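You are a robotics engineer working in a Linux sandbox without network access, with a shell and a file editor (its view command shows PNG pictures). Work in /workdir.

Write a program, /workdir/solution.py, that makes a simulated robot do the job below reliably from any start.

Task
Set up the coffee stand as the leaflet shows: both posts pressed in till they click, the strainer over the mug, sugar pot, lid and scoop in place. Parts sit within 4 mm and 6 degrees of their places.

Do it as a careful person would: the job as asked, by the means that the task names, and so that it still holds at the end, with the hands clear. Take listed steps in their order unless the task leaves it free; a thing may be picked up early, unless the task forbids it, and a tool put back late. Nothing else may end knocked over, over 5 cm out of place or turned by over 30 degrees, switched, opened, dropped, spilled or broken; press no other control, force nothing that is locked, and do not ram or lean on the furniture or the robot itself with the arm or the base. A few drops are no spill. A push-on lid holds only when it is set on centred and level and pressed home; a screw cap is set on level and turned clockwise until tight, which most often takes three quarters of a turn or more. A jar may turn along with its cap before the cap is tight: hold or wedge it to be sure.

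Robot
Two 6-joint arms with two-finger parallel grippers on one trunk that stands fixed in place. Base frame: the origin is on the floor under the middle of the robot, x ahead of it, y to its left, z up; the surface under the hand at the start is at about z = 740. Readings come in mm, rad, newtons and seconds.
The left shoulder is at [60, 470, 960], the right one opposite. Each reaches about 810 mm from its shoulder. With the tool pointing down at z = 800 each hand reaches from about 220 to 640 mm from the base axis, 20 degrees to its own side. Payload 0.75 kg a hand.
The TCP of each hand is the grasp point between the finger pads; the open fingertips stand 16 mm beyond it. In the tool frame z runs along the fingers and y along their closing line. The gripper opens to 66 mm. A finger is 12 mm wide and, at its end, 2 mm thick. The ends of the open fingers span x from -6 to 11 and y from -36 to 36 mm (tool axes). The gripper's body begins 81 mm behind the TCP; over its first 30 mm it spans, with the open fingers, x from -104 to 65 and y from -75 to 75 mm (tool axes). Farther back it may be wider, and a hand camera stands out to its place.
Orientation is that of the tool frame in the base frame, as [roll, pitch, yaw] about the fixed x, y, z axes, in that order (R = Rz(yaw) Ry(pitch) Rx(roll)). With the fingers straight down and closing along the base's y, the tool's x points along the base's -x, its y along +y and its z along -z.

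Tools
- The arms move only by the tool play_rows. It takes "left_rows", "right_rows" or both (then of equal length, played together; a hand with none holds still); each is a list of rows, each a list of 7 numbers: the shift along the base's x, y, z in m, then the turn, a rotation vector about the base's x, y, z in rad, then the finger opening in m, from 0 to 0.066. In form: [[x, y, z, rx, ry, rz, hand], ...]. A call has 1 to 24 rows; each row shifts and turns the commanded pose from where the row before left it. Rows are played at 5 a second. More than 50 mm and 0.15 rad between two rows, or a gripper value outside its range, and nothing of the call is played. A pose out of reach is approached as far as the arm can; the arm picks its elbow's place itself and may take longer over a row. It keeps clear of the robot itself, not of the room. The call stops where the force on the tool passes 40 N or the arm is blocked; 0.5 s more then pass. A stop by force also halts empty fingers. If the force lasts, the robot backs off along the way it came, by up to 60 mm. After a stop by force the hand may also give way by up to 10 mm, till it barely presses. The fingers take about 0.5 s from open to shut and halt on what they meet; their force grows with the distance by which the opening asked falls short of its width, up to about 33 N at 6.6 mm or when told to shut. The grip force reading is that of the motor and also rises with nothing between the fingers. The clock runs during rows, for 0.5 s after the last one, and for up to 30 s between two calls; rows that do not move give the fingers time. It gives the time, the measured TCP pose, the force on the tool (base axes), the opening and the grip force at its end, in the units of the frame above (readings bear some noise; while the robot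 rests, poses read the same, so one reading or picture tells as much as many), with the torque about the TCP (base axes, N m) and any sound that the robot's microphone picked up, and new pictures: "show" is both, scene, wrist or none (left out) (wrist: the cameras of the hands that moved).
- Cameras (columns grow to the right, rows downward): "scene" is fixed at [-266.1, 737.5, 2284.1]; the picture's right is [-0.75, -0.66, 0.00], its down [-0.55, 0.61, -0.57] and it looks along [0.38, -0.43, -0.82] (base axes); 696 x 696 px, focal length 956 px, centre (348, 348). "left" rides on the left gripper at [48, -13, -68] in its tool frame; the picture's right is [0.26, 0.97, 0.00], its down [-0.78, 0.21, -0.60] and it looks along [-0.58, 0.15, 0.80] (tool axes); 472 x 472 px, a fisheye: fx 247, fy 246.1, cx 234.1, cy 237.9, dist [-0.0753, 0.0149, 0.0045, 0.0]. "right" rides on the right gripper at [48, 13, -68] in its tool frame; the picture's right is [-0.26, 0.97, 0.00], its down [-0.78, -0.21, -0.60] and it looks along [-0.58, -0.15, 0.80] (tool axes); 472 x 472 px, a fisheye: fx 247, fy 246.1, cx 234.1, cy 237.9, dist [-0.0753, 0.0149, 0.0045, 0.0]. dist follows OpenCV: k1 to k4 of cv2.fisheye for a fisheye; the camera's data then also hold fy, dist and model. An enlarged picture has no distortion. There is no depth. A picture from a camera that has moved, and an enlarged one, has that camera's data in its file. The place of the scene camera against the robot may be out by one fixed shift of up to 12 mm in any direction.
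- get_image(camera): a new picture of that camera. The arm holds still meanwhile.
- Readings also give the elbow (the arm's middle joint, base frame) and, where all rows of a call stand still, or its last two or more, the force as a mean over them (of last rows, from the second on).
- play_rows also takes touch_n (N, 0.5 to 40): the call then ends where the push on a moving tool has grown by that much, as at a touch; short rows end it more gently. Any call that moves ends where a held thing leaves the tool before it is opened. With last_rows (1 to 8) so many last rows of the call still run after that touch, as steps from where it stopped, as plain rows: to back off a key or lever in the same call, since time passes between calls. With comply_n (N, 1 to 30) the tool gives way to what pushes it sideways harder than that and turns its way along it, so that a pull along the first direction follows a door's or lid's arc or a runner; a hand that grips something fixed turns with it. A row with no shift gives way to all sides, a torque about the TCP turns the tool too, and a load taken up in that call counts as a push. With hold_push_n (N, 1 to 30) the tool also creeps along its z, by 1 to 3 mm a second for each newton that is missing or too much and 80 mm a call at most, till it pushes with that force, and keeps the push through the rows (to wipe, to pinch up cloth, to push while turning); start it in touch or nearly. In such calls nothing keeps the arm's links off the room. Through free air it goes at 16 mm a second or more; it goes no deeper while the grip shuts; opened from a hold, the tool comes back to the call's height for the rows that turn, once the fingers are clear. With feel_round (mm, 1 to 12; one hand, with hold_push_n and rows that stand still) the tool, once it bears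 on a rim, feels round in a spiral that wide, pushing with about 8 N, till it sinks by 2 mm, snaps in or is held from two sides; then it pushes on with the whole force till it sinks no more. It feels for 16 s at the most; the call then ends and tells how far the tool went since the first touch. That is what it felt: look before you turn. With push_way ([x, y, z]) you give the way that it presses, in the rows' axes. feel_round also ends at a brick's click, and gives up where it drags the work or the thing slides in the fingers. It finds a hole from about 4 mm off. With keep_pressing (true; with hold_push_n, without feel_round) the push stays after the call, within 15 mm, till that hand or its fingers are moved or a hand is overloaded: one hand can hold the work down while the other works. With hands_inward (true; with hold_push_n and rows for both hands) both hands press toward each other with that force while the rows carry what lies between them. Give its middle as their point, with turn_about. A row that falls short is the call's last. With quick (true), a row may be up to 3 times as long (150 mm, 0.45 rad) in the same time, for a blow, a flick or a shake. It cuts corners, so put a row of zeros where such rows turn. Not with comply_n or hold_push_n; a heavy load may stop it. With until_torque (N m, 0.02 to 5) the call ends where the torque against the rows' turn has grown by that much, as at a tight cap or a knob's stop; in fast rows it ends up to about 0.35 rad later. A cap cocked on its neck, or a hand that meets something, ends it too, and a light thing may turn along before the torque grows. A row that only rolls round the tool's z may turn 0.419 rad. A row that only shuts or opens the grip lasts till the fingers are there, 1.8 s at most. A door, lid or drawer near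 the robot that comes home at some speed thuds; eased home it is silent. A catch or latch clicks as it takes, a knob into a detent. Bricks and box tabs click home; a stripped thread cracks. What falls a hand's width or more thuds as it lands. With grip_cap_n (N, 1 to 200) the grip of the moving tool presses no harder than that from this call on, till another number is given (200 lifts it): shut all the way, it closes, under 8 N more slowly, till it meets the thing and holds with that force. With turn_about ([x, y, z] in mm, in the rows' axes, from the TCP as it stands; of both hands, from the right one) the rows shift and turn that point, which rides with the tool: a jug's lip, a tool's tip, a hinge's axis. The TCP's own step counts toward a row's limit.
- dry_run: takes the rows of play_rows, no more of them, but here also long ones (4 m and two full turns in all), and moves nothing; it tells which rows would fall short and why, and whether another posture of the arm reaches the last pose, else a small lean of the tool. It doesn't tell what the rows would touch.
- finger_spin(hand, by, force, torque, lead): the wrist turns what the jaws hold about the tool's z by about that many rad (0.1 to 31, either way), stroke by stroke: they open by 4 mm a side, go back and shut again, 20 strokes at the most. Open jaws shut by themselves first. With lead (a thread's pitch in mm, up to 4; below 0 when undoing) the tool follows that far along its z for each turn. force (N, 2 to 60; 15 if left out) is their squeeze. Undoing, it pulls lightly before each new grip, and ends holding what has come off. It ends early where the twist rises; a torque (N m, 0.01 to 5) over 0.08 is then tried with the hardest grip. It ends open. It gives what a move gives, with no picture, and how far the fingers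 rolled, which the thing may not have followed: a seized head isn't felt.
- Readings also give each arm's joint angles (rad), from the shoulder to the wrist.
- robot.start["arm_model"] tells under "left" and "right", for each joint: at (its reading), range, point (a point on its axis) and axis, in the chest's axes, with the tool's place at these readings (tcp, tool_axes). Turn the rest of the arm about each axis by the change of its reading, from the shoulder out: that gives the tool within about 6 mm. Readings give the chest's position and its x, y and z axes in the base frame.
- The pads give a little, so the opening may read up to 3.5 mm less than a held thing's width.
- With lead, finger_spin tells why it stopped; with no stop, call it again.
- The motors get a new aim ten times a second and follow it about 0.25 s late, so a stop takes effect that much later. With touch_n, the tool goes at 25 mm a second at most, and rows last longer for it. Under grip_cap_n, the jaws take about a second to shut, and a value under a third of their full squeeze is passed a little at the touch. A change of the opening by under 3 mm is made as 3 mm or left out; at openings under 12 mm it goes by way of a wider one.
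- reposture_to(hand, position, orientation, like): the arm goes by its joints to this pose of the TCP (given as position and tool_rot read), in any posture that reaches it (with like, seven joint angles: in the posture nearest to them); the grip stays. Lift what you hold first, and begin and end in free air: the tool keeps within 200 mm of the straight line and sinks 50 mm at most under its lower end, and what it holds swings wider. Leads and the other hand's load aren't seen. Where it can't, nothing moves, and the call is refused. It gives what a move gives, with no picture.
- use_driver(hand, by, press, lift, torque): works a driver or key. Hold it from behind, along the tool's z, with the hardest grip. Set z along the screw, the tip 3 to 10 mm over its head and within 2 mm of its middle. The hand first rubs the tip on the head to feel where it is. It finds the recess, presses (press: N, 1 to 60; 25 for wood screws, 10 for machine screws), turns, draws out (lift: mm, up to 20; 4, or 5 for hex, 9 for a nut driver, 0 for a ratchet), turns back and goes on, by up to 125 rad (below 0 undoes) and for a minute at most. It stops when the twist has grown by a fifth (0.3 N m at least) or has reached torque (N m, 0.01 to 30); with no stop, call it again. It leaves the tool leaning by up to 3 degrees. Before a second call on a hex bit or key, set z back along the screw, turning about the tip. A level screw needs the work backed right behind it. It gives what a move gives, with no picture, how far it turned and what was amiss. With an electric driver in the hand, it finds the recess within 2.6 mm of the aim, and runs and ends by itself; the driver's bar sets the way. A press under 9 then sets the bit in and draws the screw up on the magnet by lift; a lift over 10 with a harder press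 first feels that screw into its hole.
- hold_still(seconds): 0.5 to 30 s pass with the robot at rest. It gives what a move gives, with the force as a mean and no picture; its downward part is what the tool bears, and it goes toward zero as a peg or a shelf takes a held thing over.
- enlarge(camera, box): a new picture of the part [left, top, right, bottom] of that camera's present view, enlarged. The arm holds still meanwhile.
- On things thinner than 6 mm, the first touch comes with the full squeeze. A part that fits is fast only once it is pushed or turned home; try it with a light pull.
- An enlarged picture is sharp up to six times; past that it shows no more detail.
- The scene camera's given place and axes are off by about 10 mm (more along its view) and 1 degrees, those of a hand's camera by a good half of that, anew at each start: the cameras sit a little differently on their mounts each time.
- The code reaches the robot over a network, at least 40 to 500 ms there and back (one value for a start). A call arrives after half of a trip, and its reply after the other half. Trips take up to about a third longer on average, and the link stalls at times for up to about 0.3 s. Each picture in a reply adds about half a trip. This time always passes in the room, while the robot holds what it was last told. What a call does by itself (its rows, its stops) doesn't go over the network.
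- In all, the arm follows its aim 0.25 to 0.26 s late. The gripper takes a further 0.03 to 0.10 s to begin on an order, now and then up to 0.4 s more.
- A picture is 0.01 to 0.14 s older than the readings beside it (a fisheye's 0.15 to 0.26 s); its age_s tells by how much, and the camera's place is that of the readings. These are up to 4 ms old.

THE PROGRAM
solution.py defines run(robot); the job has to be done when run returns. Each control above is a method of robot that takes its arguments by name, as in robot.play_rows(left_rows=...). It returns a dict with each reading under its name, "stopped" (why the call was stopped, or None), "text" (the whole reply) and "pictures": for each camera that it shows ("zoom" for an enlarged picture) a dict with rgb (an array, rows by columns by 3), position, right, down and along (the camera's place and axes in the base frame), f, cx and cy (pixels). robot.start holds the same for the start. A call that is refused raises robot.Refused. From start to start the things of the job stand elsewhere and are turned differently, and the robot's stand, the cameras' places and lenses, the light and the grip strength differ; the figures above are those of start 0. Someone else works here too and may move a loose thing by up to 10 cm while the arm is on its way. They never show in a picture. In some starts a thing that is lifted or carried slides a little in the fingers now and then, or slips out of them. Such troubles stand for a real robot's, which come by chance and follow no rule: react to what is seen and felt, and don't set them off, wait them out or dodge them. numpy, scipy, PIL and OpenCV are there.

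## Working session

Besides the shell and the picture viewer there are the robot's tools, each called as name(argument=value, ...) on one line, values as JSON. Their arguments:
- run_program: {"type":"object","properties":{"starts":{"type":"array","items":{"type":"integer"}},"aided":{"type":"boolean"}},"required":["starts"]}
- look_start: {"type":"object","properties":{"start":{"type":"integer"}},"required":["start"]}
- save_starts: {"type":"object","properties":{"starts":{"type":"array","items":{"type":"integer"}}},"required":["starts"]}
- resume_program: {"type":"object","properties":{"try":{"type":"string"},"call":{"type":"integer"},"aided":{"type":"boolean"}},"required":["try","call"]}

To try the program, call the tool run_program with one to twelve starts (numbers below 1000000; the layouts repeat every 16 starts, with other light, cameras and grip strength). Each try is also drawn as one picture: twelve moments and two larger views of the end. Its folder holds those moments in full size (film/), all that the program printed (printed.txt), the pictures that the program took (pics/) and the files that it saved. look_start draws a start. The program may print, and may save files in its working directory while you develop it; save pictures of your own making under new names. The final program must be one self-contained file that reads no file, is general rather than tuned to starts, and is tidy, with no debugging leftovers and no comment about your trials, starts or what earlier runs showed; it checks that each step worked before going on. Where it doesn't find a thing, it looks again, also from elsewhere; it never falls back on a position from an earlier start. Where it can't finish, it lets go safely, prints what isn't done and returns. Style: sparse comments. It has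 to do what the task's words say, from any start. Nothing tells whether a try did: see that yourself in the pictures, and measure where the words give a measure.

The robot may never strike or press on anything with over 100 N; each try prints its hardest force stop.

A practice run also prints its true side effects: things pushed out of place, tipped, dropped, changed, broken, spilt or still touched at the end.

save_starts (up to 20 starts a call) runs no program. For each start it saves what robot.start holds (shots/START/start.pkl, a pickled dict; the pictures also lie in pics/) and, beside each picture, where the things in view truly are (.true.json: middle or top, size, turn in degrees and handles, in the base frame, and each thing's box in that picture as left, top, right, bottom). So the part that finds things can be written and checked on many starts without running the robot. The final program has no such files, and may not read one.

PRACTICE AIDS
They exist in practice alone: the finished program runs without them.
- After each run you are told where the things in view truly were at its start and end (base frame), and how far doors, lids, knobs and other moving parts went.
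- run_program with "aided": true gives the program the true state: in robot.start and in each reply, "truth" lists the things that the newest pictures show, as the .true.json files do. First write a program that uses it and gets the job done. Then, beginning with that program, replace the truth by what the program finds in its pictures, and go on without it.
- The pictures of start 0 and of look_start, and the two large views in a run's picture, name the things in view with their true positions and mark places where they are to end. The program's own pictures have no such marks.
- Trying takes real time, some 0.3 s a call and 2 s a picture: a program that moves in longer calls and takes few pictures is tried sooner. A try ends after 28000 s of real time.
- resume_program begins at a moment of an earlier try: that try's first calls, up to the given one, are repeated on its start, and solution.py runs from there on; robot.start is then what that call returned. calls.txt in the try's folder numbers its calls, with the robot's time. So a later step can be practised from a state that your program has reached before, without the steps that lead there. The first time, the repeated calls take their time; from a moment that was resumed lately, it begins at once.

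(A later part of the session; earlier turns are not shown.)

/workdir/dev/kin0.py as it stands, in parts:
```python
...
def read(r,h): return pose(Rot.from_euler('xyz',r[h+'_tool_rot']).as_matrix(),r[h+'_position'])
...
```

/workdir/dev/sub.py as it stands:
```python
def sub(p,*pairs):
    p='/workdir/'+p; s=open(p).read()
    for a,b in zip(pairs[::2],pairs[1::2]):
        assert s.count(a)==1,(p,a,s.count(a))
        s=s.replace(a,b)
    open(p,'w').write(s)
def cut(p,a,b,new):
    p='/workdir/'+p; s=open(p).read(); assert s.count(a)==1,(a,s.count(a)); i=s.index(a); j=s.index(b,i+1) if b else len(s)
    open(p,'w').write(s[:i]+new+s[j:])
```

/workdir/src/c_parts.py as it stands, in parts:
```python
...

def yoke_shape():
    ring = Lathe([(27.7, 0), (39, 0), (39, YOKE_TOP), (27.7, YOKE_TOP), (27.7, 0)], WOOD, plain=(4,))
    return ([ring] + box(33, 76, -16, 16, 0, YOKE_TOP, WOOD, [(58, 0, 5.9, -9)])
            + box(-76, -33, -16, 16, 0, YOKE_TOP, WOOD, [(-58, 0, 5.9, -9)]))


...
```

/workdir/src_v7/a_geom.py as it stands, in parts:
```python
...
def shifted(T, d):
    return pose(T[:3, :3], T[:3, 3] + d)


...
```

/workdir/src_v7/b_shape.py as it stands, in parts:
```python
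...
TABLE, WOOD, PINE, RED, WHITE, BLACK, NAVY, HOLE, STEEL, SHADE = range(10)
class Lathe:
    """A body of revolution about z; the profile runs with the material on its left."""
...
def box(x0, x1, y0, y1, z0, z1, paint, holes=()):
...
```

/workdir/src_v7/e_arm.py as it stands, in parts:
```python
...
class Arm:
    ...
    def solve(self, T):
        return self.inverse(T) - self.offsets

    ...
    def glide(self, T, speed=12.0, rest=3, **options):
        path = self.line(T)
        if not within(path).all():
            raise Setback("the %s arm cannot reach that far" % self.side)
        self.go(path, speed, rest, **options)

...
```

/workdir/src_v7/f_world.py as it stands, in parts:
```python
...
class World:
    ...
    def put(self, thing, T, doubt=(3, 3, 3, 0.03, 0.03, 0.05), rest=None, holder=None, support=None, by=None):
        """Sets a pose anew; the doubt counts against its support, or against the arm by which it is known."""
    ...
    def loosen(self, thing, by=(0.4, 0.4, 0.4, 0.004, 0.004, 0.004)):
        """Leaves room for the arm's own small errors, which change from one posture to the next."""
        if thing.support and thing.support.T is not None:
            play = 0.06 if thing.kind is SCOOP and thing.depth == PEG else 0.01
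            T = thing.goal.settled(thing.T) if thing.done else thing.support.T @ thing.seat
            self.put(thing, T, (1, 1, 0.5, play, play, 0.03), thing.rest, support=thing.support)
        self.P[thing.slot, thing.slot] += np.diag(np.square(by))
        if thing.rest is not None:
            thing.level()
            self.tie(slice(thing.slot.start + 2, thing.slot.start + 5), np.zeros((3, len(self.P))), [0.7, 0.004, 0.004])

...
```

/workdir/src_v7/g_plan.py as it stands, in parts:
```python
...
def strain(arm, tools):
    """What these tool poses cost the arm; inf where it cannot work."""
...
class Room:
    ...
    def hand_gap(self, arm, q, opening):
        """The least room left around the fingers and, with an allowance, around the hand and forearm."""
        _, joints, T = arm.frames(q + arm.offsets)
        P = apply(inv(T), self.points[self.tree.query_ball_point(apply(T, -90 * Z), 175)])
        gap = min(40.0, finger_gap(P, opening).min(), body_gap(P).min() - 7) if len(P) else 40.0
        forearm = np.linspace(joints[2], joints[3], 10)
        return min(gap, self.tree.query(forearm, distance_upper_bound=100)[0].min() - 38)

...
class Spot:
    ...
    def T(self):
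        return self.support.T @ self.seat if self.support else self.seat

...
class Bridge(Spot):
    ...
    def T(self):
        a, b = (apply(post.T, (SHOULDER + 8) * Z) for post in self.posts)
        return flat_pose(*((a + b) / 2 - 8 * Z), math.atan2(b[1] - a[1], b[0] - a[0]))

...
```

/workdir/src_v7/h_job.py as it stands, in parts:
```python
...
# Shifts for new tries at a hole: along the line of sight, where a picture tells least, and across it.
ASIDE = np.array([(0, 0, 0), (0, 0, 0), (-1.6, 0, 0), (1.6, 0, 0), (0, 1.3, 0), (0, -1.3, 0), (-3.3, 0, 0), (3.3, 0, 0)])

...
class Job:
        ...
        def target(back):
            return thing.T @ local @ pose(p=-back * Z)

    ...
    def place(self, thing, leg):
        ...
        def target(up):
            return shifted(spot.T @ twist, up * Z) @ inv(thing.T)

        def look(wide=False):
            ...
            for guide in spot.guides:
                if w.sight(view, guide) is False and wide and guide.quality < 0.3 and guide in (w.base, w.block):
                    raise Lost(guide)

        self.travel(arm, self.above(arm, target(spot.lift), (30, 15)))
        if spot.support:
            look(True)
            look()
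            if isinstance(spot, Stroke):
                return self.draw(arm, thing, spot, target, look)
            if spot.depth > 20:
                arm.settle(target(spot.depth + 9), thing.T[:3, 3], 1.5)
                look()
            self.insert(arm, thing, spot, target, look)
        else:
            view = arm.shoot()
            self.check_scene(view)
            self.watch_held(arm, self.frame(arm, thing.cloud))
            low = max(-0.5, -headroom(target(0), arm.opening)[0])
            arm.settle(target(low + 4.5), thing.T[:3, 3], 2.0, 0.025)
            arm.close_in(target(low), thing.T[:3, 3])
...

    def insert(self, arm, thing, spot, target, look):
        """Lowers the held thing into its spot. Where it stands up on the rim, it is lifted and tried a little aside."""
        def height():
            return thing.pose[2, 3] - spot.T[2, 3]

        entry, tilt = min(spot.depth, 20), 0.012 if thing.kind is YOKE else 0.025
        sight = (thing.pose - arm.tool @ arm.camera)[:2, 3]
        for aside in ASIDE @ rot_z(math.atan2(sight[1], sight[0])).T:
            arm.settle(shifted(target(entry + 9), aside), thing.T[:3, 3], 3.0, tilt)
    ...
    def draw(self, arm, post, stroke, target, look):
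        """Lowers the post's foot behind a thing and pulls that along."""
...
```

View /tmp/a.png

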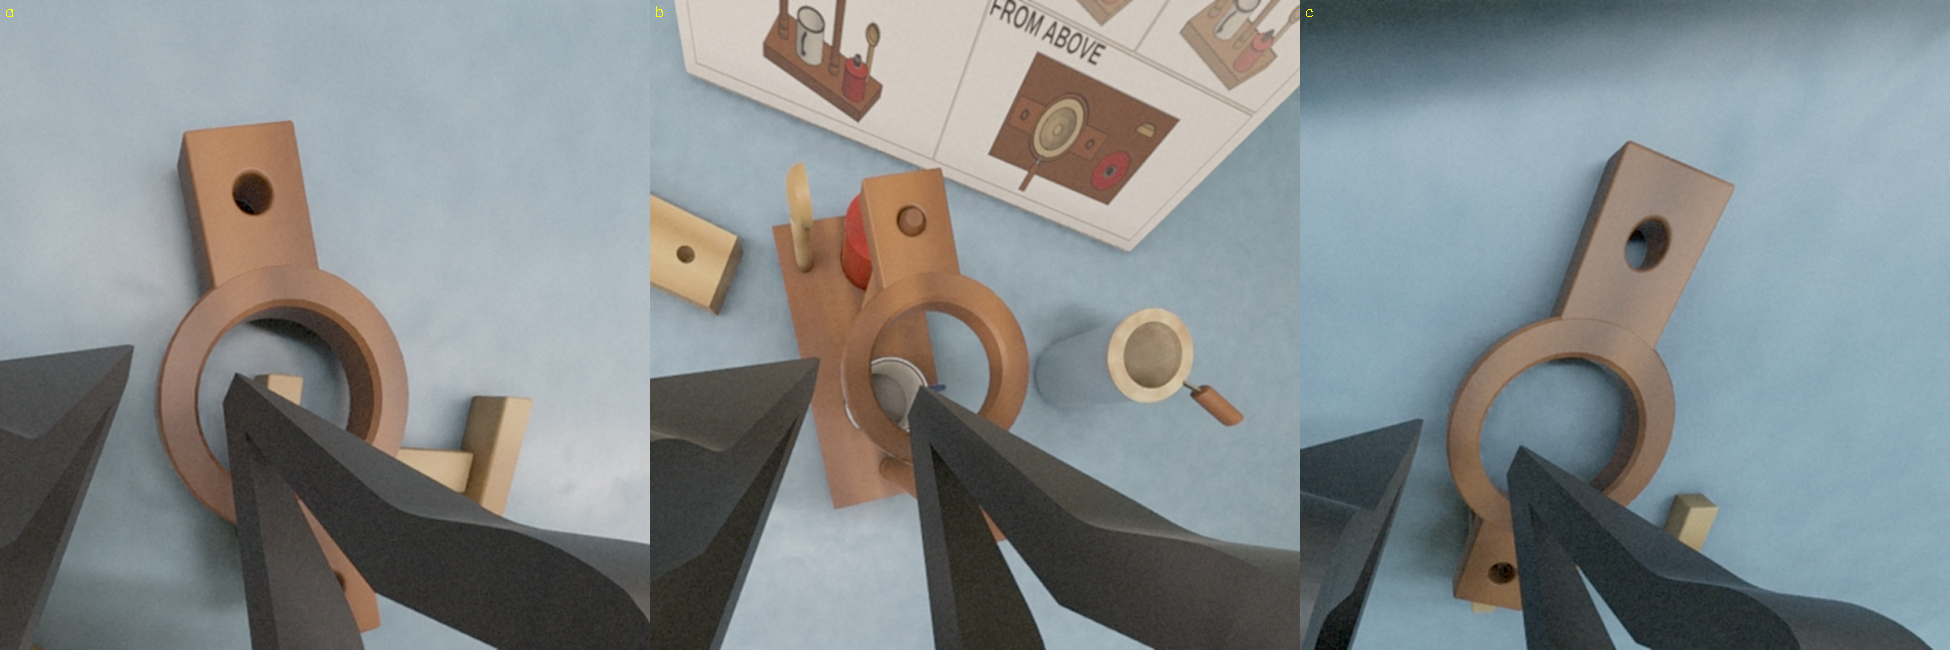

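```bash
cd /workdir && export OMP_NUM_THREADS=1 OPENBLAS_NUM_THREADS=1; python3 - <<'E'
exec(open('dev/sub.py').read())
cut('src/c_parts.py','def yoke_shape():','\n\nBASE =','''def yoke_shape():
    ring = Lathe([(27.7, 0.4), (38.9, 0.4), (38.9, 11.7), (29.6, 11.9), (27.7, 10), (27.7, 0.4)], WOOD, plain=(5,))
    return ([ring] + box(33, 76, -16, 16, 0.7, 11.7, WOOD, [(58, 0, 5.9, -9)])
            + box(-76, -33, -16, 16, 0.7, 11.7, WOOD, [(-58, 0, 5.9, -9)]))
''')
sub('src/h_job.py','''            if isinstance(spot, Stroke):
                return self.draw(arm, thing, spot, target, look)
''','''            if isinstance(spot, Stroke):
                return self.draw(arm, thing, spot, target, look)
            if isinstance(spot, Bridge):
                self.peek(arm, target(spot.lift + 8), 45 * spot.T[:3, 1], look)
''','''    def insert(self, arm, thing, spot, target, look):''','''    def peek(self, arm, T, across, look):
        """Looks from either side of T at what the held thing hides there."""
        room = self.world.room()
        for U in (shifted(T, across), shifted(T, -across)):
            if np.isfinite(strain(arm, U)) and room.hand_gap(arm, arm.solve(U), arm.opening) > 10:
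                arm.glide(U, 15, 4)
                look(True)
        arm.glide(T, 15, 0)

    def insert(self, arm, thing, spot, target, look):''',
'''ASIDE = np.array([(0, 0, 0), (0, 0, 0), (-1.6, 0, 0), (1.6, 0, 0), (0, 1.3, 0), (0, -1.3, 0), (-3.3, 0, 0), (3.3, 0, 0)])''',
'''ASIDE = np.array([(0, 0, 0), (0, 0, 0), (-1.6, 0, 0), (1.6, 0, 0), (0, 1.4, 0), (0, -1.4, 0), (-3.3, 0, 0), (3.3, 0, 0),
                  (0, 2.9, 0), (0, -2.9, 0)])''')
sub('src/f_world.py','''            self.put(thing, T, (1, 1, 0.5, play, play, 0.03), thing.rest, support=thing.support)
''','''            doubt = np.array([1, 1, 0.5, play, play, 0.03]) * (0.3 if thing.fast else 1)
            self.put(thing, T, doubt, thing.rest, support=thing.support)
''')
E
python3 dev/t_resid.py yoke | sed 's/np.float64//g; s/[()]//g'
```

```text
'yoke', 0, 'ring', 27.7, 0.4 2671 78 d [-0.01 -0.06] found 0.94 
'yoke', 0, 'ring', 27.7, 10.0 4698 81 d [-0.07  0.83] found 0.73 <<<
'yoke', 0, 'ring', 29.6, 11.9 5321 83 d [-0.58  0.64] found 0.62 <<<
'yoke', 0, 'ring', 38.9, 0.4 1231 89 d [0.09 0.12] found 0.84 
'yoke', 0, 'ring', 38.9, 11.7 5097 105 d [ 0.07 -0.05] found 0.92 
'yoke', 0, 'side', 39.0, 6 121 60 d [0.05 0.  ] found 0.98 
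'yoke', 1, 'line', 54.0, -16.0, 1.0 300 24 d [0.11 0.3 ] found 0.92 
'yoke', 1, 'line', 54.0, -16.0, 12.0 1223 80 d [ 0.02 -0.06] found 0.95 
'yoke', 1, 'line', 54.0, 16.0, 1.0 272 30 d [-0.24 -0.17] found 0.96 
'yoke', 1, 'line', 54.0, 16.0, 12.0 1200 75 d [-0.03 -0.17] found 0.92 
'yoke', 1, 'line', 55.0, -16.0, 12.0 63 5 d [0.01 0.1 ] found 0.97 
'yoke', 1, 'line', 76.0, -16.0, 6.0 206 53 d [-0.11  0.07] found 0.93 
'yoke', 1, 'line', 76.0, 0.0, 1.0 318 18 d [0.08 0.12] found 0.85 
'yoke', 1, 'line', 76.0, 0.0, 12.0 979 75 d [-0.01 -0.02] found 0.97 
'yoke', 1, 'line', 76.0, 16.0, 6.0 190 42 d [-0.39 -0.03] found 0.97 
'yoke', 2, 'ring', 5.9, 0.7 254 49 d [-0.1  0.2] found 0.63 
'yoke', 2, 'ring', 5.9, 11.7 1109 78 d [0.02 0.04] found 0.91 
'yoke', 3, 'line', -54.0, -16.0, 1.0 404 31 d [0.13 0.23] found 0.87 
'yoke', 3, 'line', -54.0, -16.0, 12.0 1013 66 d [ 0.07 -0.13] found 0.98 
'yoke', 3, 'line', -54.0, 16.0, 1.0 259 22 d [-0.22 -0.31] found 0.83 
'yoke', 3, 'line', -54.0, 16.0, 12.0 1079 74 d [-0.05 -0.12] found 0.96 
'yoke', 3, 'line', -55.0, -16.0, 12.0 352 15 d [ 0.08 -0.06] found 0.98 
'yoke', 3, 'line', -55.0, 16.0, 12.0 345 16 d [-0.06  0.11] found 0.92 
'yoke', 3, 'line', -76.0, -16.0, 6.0 121 37 d [0.37 0.22] found 0.97 
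'yoke', 3, 'line', -76.0, 0.0, 12.0 1062 83 d [-0.05 -0.1 ] found 0.95 
'yoke', 3, 'line', -76.0, 16.0, 6.0 103 50 d [ 0.09 -0.22] found 0.94 
'yoke', 4, 'ring', 5.9, 0.7 209 40 d [-0.11  0.47] found 0.71 <<<
'yoke', 4, 'ring', 5.9, 11.7 1150 79 d [-0.09  0.11] found 0.91 
```

```bash
cd /workdir && export OMP_NUM_THREADS=1 OPENBLAS_NUM_THREADS=1; python3 - <<'E'
exec(open('dev/sub.py').read())
sub('src/c_parts.py','(38.9, 11.7), (29.6, 11.9), (27.7, 10), (27.7, 0.4)]','(38.9, 11.7), (28.6, 12), (27.65, 10.8), (27.7, 0.4)]')
E
python3 dev/t_resid.py yoke | sed 's/np.float64//g; s/[()]//g' | head -6; python3 dev/t_plan.py "[0,7]" | cut -c1-200; sh dev/mk.sh
```

```text
'yoke', 0, 'ring', 27.6, 10.8 4618 80 d [-0.09  0.14] found 0.94 
'yoke', 0, 'ring', 27.7, 0.4 2659 78 d [-0.03 -0.03] found 0.94 
'yoke', 0, 'ring', 28.6, 12.0 4955 80 d [0.31 0.62] found 0.57 <<<
'yoke', 0, 'ring', 38.9, 0.4 1218 87 d [0.05 0.06] found 0.85 
'yoke', 0, 'ring', 38.9, 11.7 5038 103 d [ 0.08 -0.08] found 0.93 
'yoke', 0, 'side', 39.0, 6 121 60 d [0.04 0.  ] found 0.98 
0 8s 10  mug:1.5 L35 | pot:0.4 R28 | lid:0.1 R10 | scoo:7.3 L30t L35>62* | postb:0.0 L10 | posta:0.1 L10 | yoke:0.5 L26>20 | stra:0.3 R10 |
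7 4s 18  mug:1.6 R41 | pot:0.3 L20 | lid:1.3 R35 | scoo:7.4 L22*t L37>55 | postb:0.4 L28 | posta:0.0 L10 | yoke:0.4 L5 | stra:6.1 R46yo L41 |
```

```bash
cd /workdir && sed -i 's/(28.6, 12), (27.65, 10.8)/(29.1, 12), (27.65, 10.8)/' src/c_parts.py && sh dev/mk.sh
```

```text
(no output)
```

run_program(starts=[65,66,67,68,70,71,72,74,76,77,78,79], aided=true)

```text
start 65: the program ran to its end; ended at 507 s after 297 calls; force stops 0; side effects: none; picture: runs/019_start65/film.png
truly, at the start (base frame, mm): stand base middle [398.0, 32.0, 752.0], turned -6.0 degrees; coffee scoop middle [662.0, 350.0, 746.0], turned 35.0 degrees; enamel mug middle [428.0, -101.0, 768.0], turned -122.0 degrees; sugar pot middle [479.0, -387.0, 763.0], turned 140.0 degrees; sugar pot lid middle [624.0, 67.0, 753.0], turned -119.0 degrees; ring yoke middle [315.0, 281.0, 746.0], turned 144.0 degrees; flannel strainer middle [566.0, -243.0, 796.0], turned -23.0 degrees; turned post middle [547.0, 436.0, 827.0], turned -87.0 degrees; turned post middle [550.0, 376.0, 827.0], turned -87.0 degrees; yoke rest middle [465.0, 300.0, 746.0], turned -90.0 degrees; strainer beaker middle [576.0, -221.0, 780.0], turned -93.0 degrees; peg block middle [550.0, 376.0, 751.0], turned -87.0 degrees
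truly, at the end (base frame, mm): stand base middle [398.0, 33.0, 752.0], turned -6.0 degrees; coffee scoop middle [487.0, 59.0, 800.0], turned -5.0 degrees; enamel mug middle [362.0, 26.0, 786.0], turned -6.0 degrees; sugar pot middle [476.0, 5.0, 781.0], turned -81.0 degrees; sugar pot lid middle [476.0, 6.0, 811.0], turned -167.0 degrees; ring yoke middle [363.0, 37.0, 900.0], turned -6.0 degrees; flannel strainer middle [359.0, 14.0, 883.0], turned -6.0 degrees; turned post middle [421.0, 30.0, 829.0], turned -127.0 degrees; turned post middle [305.0, 42.0, 829.0], turned -88.0 degrees
103 mug; 153 pot; 201 lid; 284 scoop; 332 post_b; 378 post_a; 429 yoke; 481 strainer;

start 66: the program ran to its end; ended at 643 s after 322 calls; force stops 0; side effects: none; picture: runs/019_start66/film.png
truly, at the start (base frame, mm): stand base middle [437.0, 61.0, 752.0], turned -129.0 degrees; coffee scoop middle [633.0, 115.0, 746.0], turned 163.0 degrees; enamel mug middle [316.0, -125.0, 768.0], turned -176.0 degrees; sugar pot middle [522.0, -422.0, 763.0], turned -21.0 degrees; sugar pot lid middle [402.0, -279.0, 753.0], turned 9.0 degrees; ring yoke middle [403.0, 276.0, 754.0], turned 163.0 degrees; flannel strainer middle [520.0, -166.0, 796.0], turned -54.0 degrees; turned post middle [627.0, 340.0, 827.0], turned -91.0 degrees; turned post middle [626.0, 280.0, 827.0], turned -91.0 degrees; strainer beaker middle [539.0, -152.0, 780.0], turned -124.0 degrees
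truly, at the end (base frame, mm): stand base middle [436.0, 61.0, 752.0], turned -129.0 degrees; coffee scoop middle [411.0, -27.0, 800.0], turned -128.0 degrees; enamel mug middle [451.0, 95.0, 786.0], turned -129.0 degrees; sugar pot middle [373.0, 11.0, 781.0], turned 38.0 degrees; sugar pot lid middle [373.0, 11.0, 811.0], turned -180.0 degrees; ring yoke middle [459.0, 88.0, 900.0], turned -129.0 degrees; flannel strainer middle [440.0, 105.0, 883.0], turned -129.0 degrees; turned post middle [422.0, 44.0, 829.0], turned -129.0 degrees; turned post middle [495.0, 134.0, 829.0], turned -109.0 degrees
119 mug; 184 pot; 242 lid; 376 scoop; 439 post_b; 493 post_a; 548 yoke; 614 strainer;

start 67: the program ran to its end; ended at 804 s after 462 calls; force stops 0; side effects: none; picture: runs/019_start67/film.png
truly, at the start (base frame, mm): stand base middle [425.0, 26.0, 752.0], turned -152.0 degrees; coffee scoop middle [667.0, 259.0, 746.0], turned 172.0 degrees; enamel mug middle [383.0, -183.0, 768.0], turned -49.0 degrees; sugar pot middle [452.0, -297.0, 763.0], turned 39.0 degrees; sugar pot lid middle [701.0, -218.0, 753.0], turned -15.0 degrees; ring yoke middle [409.0, 256.0, 753.0], turned -69.0 degrees; flannel strainer middle [571.0, -234.0, 796.0], turned -5.0 degrees; turned post middle [586.0, 371.0, 827.0], turned -107.0 degrees; turned post middle [569.0, 314.0, 827.0], turned -107.0 degrees; strainer beaker middle [574.0, -210.0, 780.0], turned -75.0 degrees; yoke rest middle [465.0, 300.0, 746.0], turned -90.0 degrees; peg block middle [569.0, 314.0, 751.0], turned -107.0 degrees
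truly, at the end (base frame, mm): stand base middle [425.0, 26.0, 752.0], turned -152.0 degrees; coffee scoop middle [366.0, -46.0, 800.0], turned -153.0 degrees; enamel mug middle [451.0, 52.0, 786.0], turned -152.0 degrees; sugar pot middle [346.0, 6.0, 781.0], turned -92.0 degrees; sugar pot lid middle [345.0, 6.0, 811.0], turned 78.0 degrees; ring yoke middle [455.0, 42.0, 900.0], turned -152.0 degrees; flannel strainer middle [444.0, 63.0, 883.0], turned -152.0 degrees; turned post middle [404.0, 15.0, 829.0], turned -162.0 degrees; turned post middle [507.0, 70.0, 829.0], turned 155.0 degrees
119 mug; 167 pot; 355 lid; 485 scoop; 520 post_a; 602 post_b; 676 yoke; 778 strainer;

start 68: the program ran to its end; ended at 629 s after 368 calls; force stops 0; side effects: none; picture: runs/019_start68/film.png
truly, at the start (base frame, mm): stand base middle [506.0, 64.0, 752.0], turned -175.0 degrees; coffee scoop middle [431.0, -111.0, 746.0], turned 26.0 degrees; enamel mug middle [645.0, -148.0, 768.0], turned -49.0 degrees; sugar pot middle [587.0, -466.0, 763.0], turned 61.0 degrees; sugar pot lid middle [324.0, -172.0, 753.0], turned 45.0 degrees; ring yoke middle [300.0, 238.0, 746.0], turned 107.0 degrees; flannel strainer middle [520.0, -195.0, 796.0], turned -1.0 degrees; turned post middle [588.0, 322.0, 827.0], turned -77.0 degrees; turned post middle [602.0, 263.0, 827.0], turned -77.0 degrees; strainer beaker middle [521.0, -171.0, 780.0], turned -71.0 degrees; yoke rest middle [465.0, 300.0, 746.0], turned -90.0 degrees; peg block middle [602.0, 263.0, 751.0], turned -77.0 degrees
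truly, at the end (base frame, mm): stand base middle [506.0, 64.0, 752.0], turned -175.0 degrees; coffee scoop middle [425.0, 21.0, 800.0], turned -175.0 degrees; enamel mug middle [541.0, 77.0, 786.0], turned -175.0 degrees; sugar pot middle [425.0, 76.0, 781.0], turned -154.0 degrees; sugar pot lid middle [425.0, 77.0, 811.0], turned 138.0 degrees; ring yoke middle [542.0, 66.0, 900.0], turned 5.0 degrees; flannel strainer middle [540.0, 91.0, 883.0], turned -173.0 degrees; turned post middle [599.0, 72.0, 829.0], turned -14.0 degrees; turned post middle [484.0, 62.0, 829.0], turned -95.0 degrees
143 mug; 205 pot; 246 lid; 335 scoop; 388 post_a; 433 post_b; 488 yoke; 609 strainer;

start 70: the program ran to its end; ended at 808 s after 466 calls; force stops 0; side effects: none; picture: runs/019_start70/film.png
truly, at the start (base frame, mm): stand base middle [543.0, 32.0, 752.0], turned 28.0 degrees; coffee scoop middle [501.0, 380.0, 746.0], turned 125.0 degrees; enamel mug middle [525.0, -337.0, 768.0], turned -104.0 degrees; sugar pot middle [346.0, 105.0, 763.0], turned 19.0 degrees; sugar pot lid middle [332.0, -133.0, 753.0], turned -132.0 degrees; ring yoke middle [434.0, 277.0, 755.0], turned 34.0 degrees; flannel strainer middle [589.0, -179.0, 796.0], turned -18.0 degrees; turned post middle [585.0, 315.0, 827.0], turned -94.0 degrees; turned post middle [581.0, 255.0, 827.0], turned -94.0 degrees; strainer beaker middle [596.0, -156.0, 780.0], turned -88.0 degrees; yoke rest middle [440.0, 328.0, 746.0], turned -72.0 degrees; peg block middle [581.0, 255.0, 751.0], turned -94.0 degrees
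truly, at the end (base frame, mm): stand base middle [542.0, 32.0, 752.0], turned 28.0 degrees; coffee scoop middle [601.0, 105.0, 800.0], turned -163.0 degrees; enamel mug middle [516.0, 7.0, 786.0], turned 29.0 degrees; sugar pot middle [621.0, 54.0, 781.0], turned 117.0 degrees; sugar pot lid middle [621.0, 55.0, 811.0], turned -85.0 degrees; ring yoke middle [511.0, 16.0, 900.0], turned -152.0 degrees; flannel strainer middle [520.0, -6.0, 883.0], turned 29.0 degrees; turned post middle [563.0, 43.0, 829.0], turned -48.0 degrees; turned post middle [461.0, -12.0, 829.0], turned -97.0 degrees; yoke rest middle [440.0, 329.0, 746.0], turned -72.0 degrees
160 mug; 243 pot; 288 lid; 496 scoop; 545 post_a; 626 post_b; 697 yoke; 753 strainer; 788 scoop;

start 71: the program ran to its end; ended at 706 s after 349 calls; force stops 0; side effects: none; picture: runs/019_start71/film.png
truly, at the start (base frame, mm): stand base middle [456.0, 89.0, 752.0], turned 157.0 degrees; coffee scoop middle [643.0, 197.0, 746.0], turned -11.0 degrees; enamel mug middle [375.0, -303.0, 768.0], turned -106.0 degrees; sugar pot middle [314.0, -108.0, 763.0], turned 57.0 degrees; sugar pot lid middle [607.0, -84.0, 753.0], turned -94.0 degrees; ring yoke middle [412.0, 288.0, 754.0], turned 64.0 degrees; flannel strainer middle [664.0, -197.0, 796.0], turned -20.0 degrees; turned post middle [596.0, 423.0, 827.0], turned -89.0 degrees; turned post middle [597.0, 363.0, 827.0], turned -89.0 degrees; strainer beaker middle [672.0, -174.0, 780.0], turned -90.0 degrees
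truly, at the end (base frame, mm): stand base middle [456.0, 89.0, 752.0], turned 157.0 degrees; coffee scoop middle [364.0, 90.0, 800.0], turned 157.0 degrees; enamel mug middle [493.0, 86.0, 786.0], turned 157.0 degrees; sugar pot middle [391.0, 138.0, 781.0], turned -30.0 degrees; sugar pot lid middle [391.0, 139.0, 811.0], turned -45.0 degrees; ring yoke middle [488.0, 75.0, 900.0], turned 157.0 degrees; flannel strainer middle [499.0, 97.0, 883.0], turned 157.0 degrees; turned post middle [542.0, 53.0, 829.0], turned -84.0 degrees; turned post middle [435.0, 98.0, 829.0], turned -118.0 degrees
117 mug; 180 pot; 242 lid; 368 scoop; 433 post_b; 485 post_a; 544 yoke; 683 strainer;

start 72: the program ran to its end; ended at 713 s after 407 calls; force stops 0; side effects: none; picture: runs/019_start72/film.png
truly, at the start (base frame, mm): stand base middle [438.0, -39.0, 752.0], turned 162.0 degrees; coffee scoop middle [635.0, 30.0, 746.0], turned 137.0 degrees; enamel mug middle [608.0, -385.0, 768.0], turned 22.0 degrees; sugar pot middle [633.0, -120.0, 763.0], turned -55.0 degrees; sugar pot lid middle [412.0, -354.0, 753.0], turned 107.0 degrees; ring yoke middle [437.0, 240.0, 757.0], turned -130.0 degrees; flannel strainer middle [540.0, -248.0, 796.0], turned -30.0 degrees; turned post middle [666.0, 338.0, 827.0], turned -107.0 degrees; turned post middle [648.0, 280.0, 827.0], turned -107.0 degrees; strainer beaker middle [552.0, -228.0, 780.0], turned -100.0 degrees; yoke rest middle [465.0, 250.0, 746.0], turned -90.0 degrees
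truly, at the end (base frame, mm): stand base middle [438.0, -39.0, 752.0], turned 162.0 degrees; coffee scoop middle [346.0, -48.0, 800.0], turned 162.0 degrees; enamel mug middle [475.0, -40.0, 786.0], turned 162.0 degrees; sugar pot middle [367.0, 3.0, 781.0], turned -95.0 degrees; sugar pot lid middle [366.0, 2.0, 811.0], turned -76.0 degrees; ring yoke middle [471.0, -50.0, 900.0], turned 162.0 degrees; flannel strainer middle [477.0, -28.0, 883.0], turned 163.0 degrees; turned post middle [416.0, -32.0, 829.0], turned -159.0 degrees; turned post middle [526.0, -68.0, 829.0], turned 173.0 degrees
106 mug; 153 pot; 201 lid; 425 scoop; 477 post_b; 526 post_a; 581 yoke; 687 strainer;

start 74: the program ran to its end; ended at 615 s after 308 calls; force stops 0; side effects: none; picture: runs/019_start74/film.png
truly, at the start (base frame, mm): stand base middle [564.0, 191.0, 752.0], turned 33.0 degrees; coffee scoop middle [462.0, 449.0, 746.0], turned -10.0 degrees; enamel mug middle [348.0, 170.0, 768.0], turned -125.0 degrees; sugar pot middle [325.0, 2.0, 763.0], turned 47.0 degrees; sugar pot lid middle [562.0, -242.0, 753.0], turned 97.0 degrees; ring yoke middle [296.0, 326.0, 754.0], turned 160.0 degrees; flannel strainer middle [532.0, -7.0, 796.0], turned 7.0 degrees; turned post middle [607.0, 496.0, 827.0], turned -96.0 degrees; turned post middle [601.0, 437.0, 827.0], turned -96.0 degrees; yoke rest middle [361.0, 346.0, 746.0], turned -91.0 degrees; strainer beaker middle [529.0, 17.0, 780.0], turned -63.0 degrees; peg block middle [601.0, 437.0, 751.0], turned -96.0 degrees
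truly, at the end (base frame, mm): stand base middle [564.0, 191.0, 752.0], turned 32.0 degrees; coffee scoop middle [616.0, 267.0, 800.0], turned 33.0 degrees; enamel mug middle [540.0, 165.0, 786.0], turned 33.0 degrees; sugar pot middle [642.0, 218.0, 781.0], turned 121.0 degrees; sugar pot lid middle [643.0, 218.0, 811.0], turned -120.0 degrees; ring yoke middle [534.0, 172.0, 900.0], turned 32.0 degrees; flannel strainer middle [546.0, 154.0, 883.0], turned 32.0 degrees; turned post middle [485.0, 141.0, 829.0], turned -134.0 degrees; turned post middle [583.0, 204.0, 829.0], turned -117.0 degrees; yoke rest middle [361.0, 346.0, 746.0], turned -91.0 degrees
118 mug; 176 pot; 292 lid; 360 scoop; 418 post_a; 476 post_b; 539 yoke; 593 strainer;

start 76: the program ran to its end; ended at 644 s after 371 calls; force stops 0; side effects: none; picture: runs/019_start76/film.png
truly, at the start (base frame, mm): stand base middle [447.0, -73.0, 752.0], turned 151.0 degrees; coffee scoop middle [688.0, 222.0, 746.0], turned -146.0 degrees; enamel mug middle [467.0, -308.0, 768.0], turned 137.0 degrees; sugar pot middle [558.0, -481.0, 763.0], turned -17.0 degrees; sugar pot lid middle [351.0, -360.0, 753.0], turned -46.0 degrees; ring yoke middle [319.0, 152.0, 746.0], turned 11.0 degrees; flannel strainer middle [591.0, -279.0, 796.0], turned 5.0 degrees; turned post middle [583.0, 276.0, 827.0], turned -97.0 degrees; turned post middle [576.0, 217.0, 827.0], turned -97.0 degrees; yoke rest middle [465.0, 200.0, 746.0], turned -90.0 degrees; peg block middle [576.0, 217.0, 751.0], turned -97.0 degrees; strainer beaker middle [589.0, -256.0, 780.0], turned -65.0 degrees
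truly, at the end (base frame, mm): stand base middle [447.0, -74.0, 752.0], turned 152.0 degrees; coffee scoop middle [356.0, -65.0, 800.0], turned 152.0 degrees; enamel mug middle [483.0, -81.0, 786.0], turned 152.0 degrees; sugar pot middle [386.0, -19.0, 781.0], turned 15.0 degrees; sugar pot lid middle [385.0, -19.0, 811.0], turned -136.0 degrees; ring yoke middle [478.0, -90.0, 900.0], turned 152.0 degrees; flannel strainer middle [486.0, -70.0, 883.0], turned 153.0 degrees; turned post middle [427.0, -63.0, 829.0], turned -148.0 degrees; turned post middle [530.0, -117.0, 829.0], turned -67.0 degrees
104 mug; 147 pot; 190 lid; 380 scoop; 454 post_a; 503 post_b; 563 yoke; 619 strainer;

start 77: the program ran to its end; ended at 1889 s after 951 calls; force stops 0; side effects: none; picture: runs/019_start77/film.png
truly, at the start (base frame, mm): stand base middle [591.0, 184.0, 752.0], turned -92.0 degrees; coffee scoop middle [726.0, 435.0, 746.0], turned -172.0 degrees; enamel mug middle [405.0, -96.0, 768.0], turned -145.0 degrees; sugar pot middle [558.0, -189.0, 763.0], turned 157.0 degrees; sugar pot lid middle [571.0, -268.0, 753.0], turned -77.0 degrees; ring yoke middle [309.0, 121.0, 746.0], turned 103.0 degrees; flannel strainer middle [522.0, -63.0, 796.0], turned 3.0 degrees; turned post middle [567.0, 481.0, 827.0], turned -83.0 degrees; turned post middle [574.0, 421.0, 827.0], turned -83.0 degrees; yoke rest middle [465.0, 400.0, 746.0], turned -90.0 degrees; strainer beaker middle [521.0, -39.0, 780.0], turned -67.0 degrees; peg block middle [574.0, 421.0, 751.0], turned -83.0 degrees
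truly, at the end (base frame, mm): stand base middle [591.0, 184.0, 752.0], turned -93.0 degrees; coffee scoop middle [624.0, 97.0, 800.0], turned -92.0 degrees; enamel mug middle [583.0, 219.0, 786.0], turned -93.0 degrees; sugar pot middle [571.0, 105.0, 781.0], turned -148.0 degrees; sugar pot lid middle [572.0, 105.0, 811.0], turned -99.0 degrees; ring yoke middle [593.0, 219.0, 900.0], turned -93.0 degrees; flannel strainer middle [567.0, 222.0, 883.0], turned -93.0 degrees; turned post middle [590.0, 161.0, 829.0], turned -130.0 degrees; turned post middle [596.0, 277.0, 829.0], turned -101.0 degrees; yoke rest middle [465.0, 400.0, 746.0], turned -90.0 degrees
193 mug; 294 pot; 415 lid; 1334 scoop; 1442 post_b; 1627 post_a; 1702 yoke; 1862 strainer;

start 78: the program ran to its end; ended at 930 s after 474 calls; force stops 0; side effects: none; picture: runs/019_start78/film.png
truly, at the start (base frame, mm): stand base middle [449.0, 149.0, 752.0], turned -12.0 degrees; coffee scoop middle [664.0, 436.0, 746.0], turned 171.0 degrees; enamel mug middle [631.0, 136.0, 768.0], turned -16.0 degrees; sugar pot middle [327.0, -13.0, 763.0], turned 117.0 degrees; sugar pot lid middle [424.0, -164.0, 753.0], turned -61.0 degrees; ring yoke middle [306.0, 388.0, 746.0], turned -136.0 degrees; flannel strainer middle [528.0, -33.0, 796.0], turned -56.0 degrees; turned post middle [609.0, 421.0, 827.0], turned -76.0 degrees; turned post middle [623.0, 362.0, 827.0], turned -76.0 degrees; strainer beaker middle [548.0, -20.0, 780.0], turned -126.0 degrees; yoke rest middle [465.0, 400.0, 746.0], turned -90.0 degrees; peg block middle [623.0, 362.0, 751.0], turned -76.0 degrees
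truly, at the end (base frame, mm): stand base middle [449.0, 149.0, 752.0], turned -12.0 degrees; coffee scoop middle [540.0, 167.0, 800.0], turned -12.0 degrees; enamel mug middle [414.0, 146.0, 786.0], turned -12.0 degrees; sugar pot middle [525.0, 115.0, 781.0], turned 143.0 degrees; sugar pot lid middle [525.0, 115.0, 811.0], turned -69.0 degrees; ring yoke middle [415.0, 157.0, 900.0], turned -12.0 degrees; flannel strainer middle [410.0, 133.0, 883.0], turned -12.0 degrees; turned post middle [472.0, 144.0, 829.0], turned -110.0 degrees; turned post middle [358.0, 169.0, 829.0], turned -139.0 degrees; yoke rest middle [465.0, 400.0, 746.0], turned -90.0 degrees
104 mug; 147 pot; 257 lid; 662 scoop; 713 post_b; 748 post_a; 838 yoke; 902 strainer;

start 79: the program ran to its end; ended at 681 s after 379 calls; force stops 0; side effects: none; picture: runs/019_start79/film.png
truly, at the start (base frame, mm): stand base middle [410.0, 34.0, 752.0], turned -167.0 degrees; coffee scoop middle [395.0, 166.0, 746.0], turned -99.0 degrees; enamel mug middle [325.0, -414.0, 768.0], turned 159.0 degrees; sugar pot middle [338.0, -256.0, 763.0], turned 142.0 degrees; sugar pot lid middle [420.0, -252.0, 753.0], turned -179.0 degrees; ring yoke middle [610.0, 65.0, 746.0], turned 103.0 degrees; flannel strainer middle [597.0, -245.0, 796.0], turned -49.0 degrees; turned post middle [639.0, 356.0, 827.0], turned -85.0 degrees; turned post middle [644.0, 296.0, 827.0], turned -85.0 degrees; strainer beaker middle [615.0, -229.0, 780.0], turned -119.0 degrees
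truly, at the end (base frame, mm): stand base middle [410.0, 34.0, 752.0], turned -167.0 degrees; coffee scoop middle [335.0, -21.0, 800.0], turned -168.0 degrees; enamel mug middle [442.0, 52.0, 786.0], turned -166.0 degrees; sugar pot middle [329.0, 32.0, 781.0], turned -62.0 degrees; sugar pot lid middle [329.0, 31.0, 811.0], turned -16.0 degrees; ring yoke middle [444.0, 42.0, 900.0], turned -166.0 degrees; flannel strainer middle [438.0, 67.0, 883.0], turned -167.0 degrees; turned post middle [500.0, 55.0, 829.0], turned -135.0 degrees; turned post middle [387.0, 28.0, 829.0], turned -114.0 degrees
104 mug; 153 pot; 201 lid; 324 scoop; 404 post_a; 475 post_b; 540 yoke; 660 strainer;
```

```bash
cd /workdir; cat dev/ev.sh; W=150 sh dev/ev.sh 019_start70 019_start77 019_start78
```

```text
for r in $*; do echo == $r; grep -E "DROP|=====|SETBACK|REMEDY.*True|INQ.*close|drawn|REFUSED|Trace|Error|left the tool" runs/$r/log.txt | sed 's/array(//g; s/  */ /g; s/\. / /g; s/\.,/,/g; s/\.\]/]/g; s/\[ /[/g; s/\.0,/,/g; s/\.0\]/]/g; s/ is not where it was/ gone/' | cut -c1-${W:-175}; done
== 019_start70
 160.3 #87 ===== mug
 242.8 #139 ===== pot
 288.0 #168 ===== lid
 495.7 #293 ===== scoop
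 545.2 #322 ===== post_a
 625.8 #370 ===== post_b
 697.0 #411 ===== yoke
 753.2 #443 ===== strainer
 788.1 #458 SETBACK the scoop is in its place after all
 788.1 #458 ===== scoop
== 019_start77
 193.4 #99 ===== mug
 293.9 #152 ===== pot
 414.9 #217 ===== lid
 443.5 #229 SETBACK the fingers shut to 0 mm on the scoop
 448.3 #233 SETBACK the scoop lies elsewhere
 448.3 #233 REMEDY open_route scoop True [33.0s]
 535.4 #260 drawn [-19 31.2 -4.2] 0.4 [13.3 -0.5 -2.6]
 570.2 #277 REMEDY rake scoop True [16.2s]
 570.2 #277 REMEDY open_route scoop True [55.3s]
 659.6 #314 STOP play_rows stopped in row 3 (left hand): the held thing left the tool; the commanded pose is now the measured one
 659.6 #314 SETBACK the scoop gone
 667.8 #319 INQ1 scoop close p319 1.22[1.15][416 286 746]t90 1.22[1.15][416 286 746]t90 true [([413, 288, 746], 90)] [4s]
 678.2 #322 INQ3 scoop close p322 1.08[0.87, 1.15][416 287 746]t90 1.08[0.87, 1.15][416 287 746]t90 true [([413, 288, 746], 90)] [8s]
 949.6 #453 SETBACK the scoop does not go in
1085.3 #530 SETBACK the scoop does not go in
1237.3 #613 SETBACK the scoop does not go in
1334.2 #666 ===== scoop
1442.3 #722 ===== post_b
1627.3 #824 ===== post_a
1701.7 #864 ===== yoke
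1861.9 #942 ===== strainer
== 019_start78
 103.6 #53 ===== mug
 146.9 #81 ===== pot
 257.1 #139 ===== lid
 281.1 #150 STOP play_rows stopped in row 3 (left hand): the held thing left the tool; the commanded pose is now the measured one
 281.1 #150 SETBACK the scoop gone
 288.2 #155 INQ1 scoop close p155 1.15[1.08][696 394 747]t90 1.14[1.07][696 394 747]t89 true [([699, 391, 746], 90)] [4s]
 297.9 #158 INQ3 scoop close p158 1.01[0.79, 1.09][697 393 746]t90 1.01[0.79, 1.09][697 393 746]t90 true [([699, 391, 746], 90)] [7s]
 365.3 #188 REMEDY make_room scoop True [8.1s]
 365.3 #188 REMEDY open_route scoop True [8.1s]
 374.7 #194 SETBACK the scoop lies elsewhere
 374.7 #194 REMEDY open_route scoop True [0.8s]
 457.2 #225 drawn [-77.8 32.5 -4.5] 1.1 [9.3 -0.9 -2.2]
 515.1 #250 REMEDY rake scoop True [19.9s]
 515.1 #250 REMEDY open_route scoop True [22.1s]
 662.5 #328 ===== scoop
 713.2 #358 ===== post_b
 747.6 #379 ===== post_a
 837.5 #429 ===== yoke
 902.2 #464 ===== strainer
```

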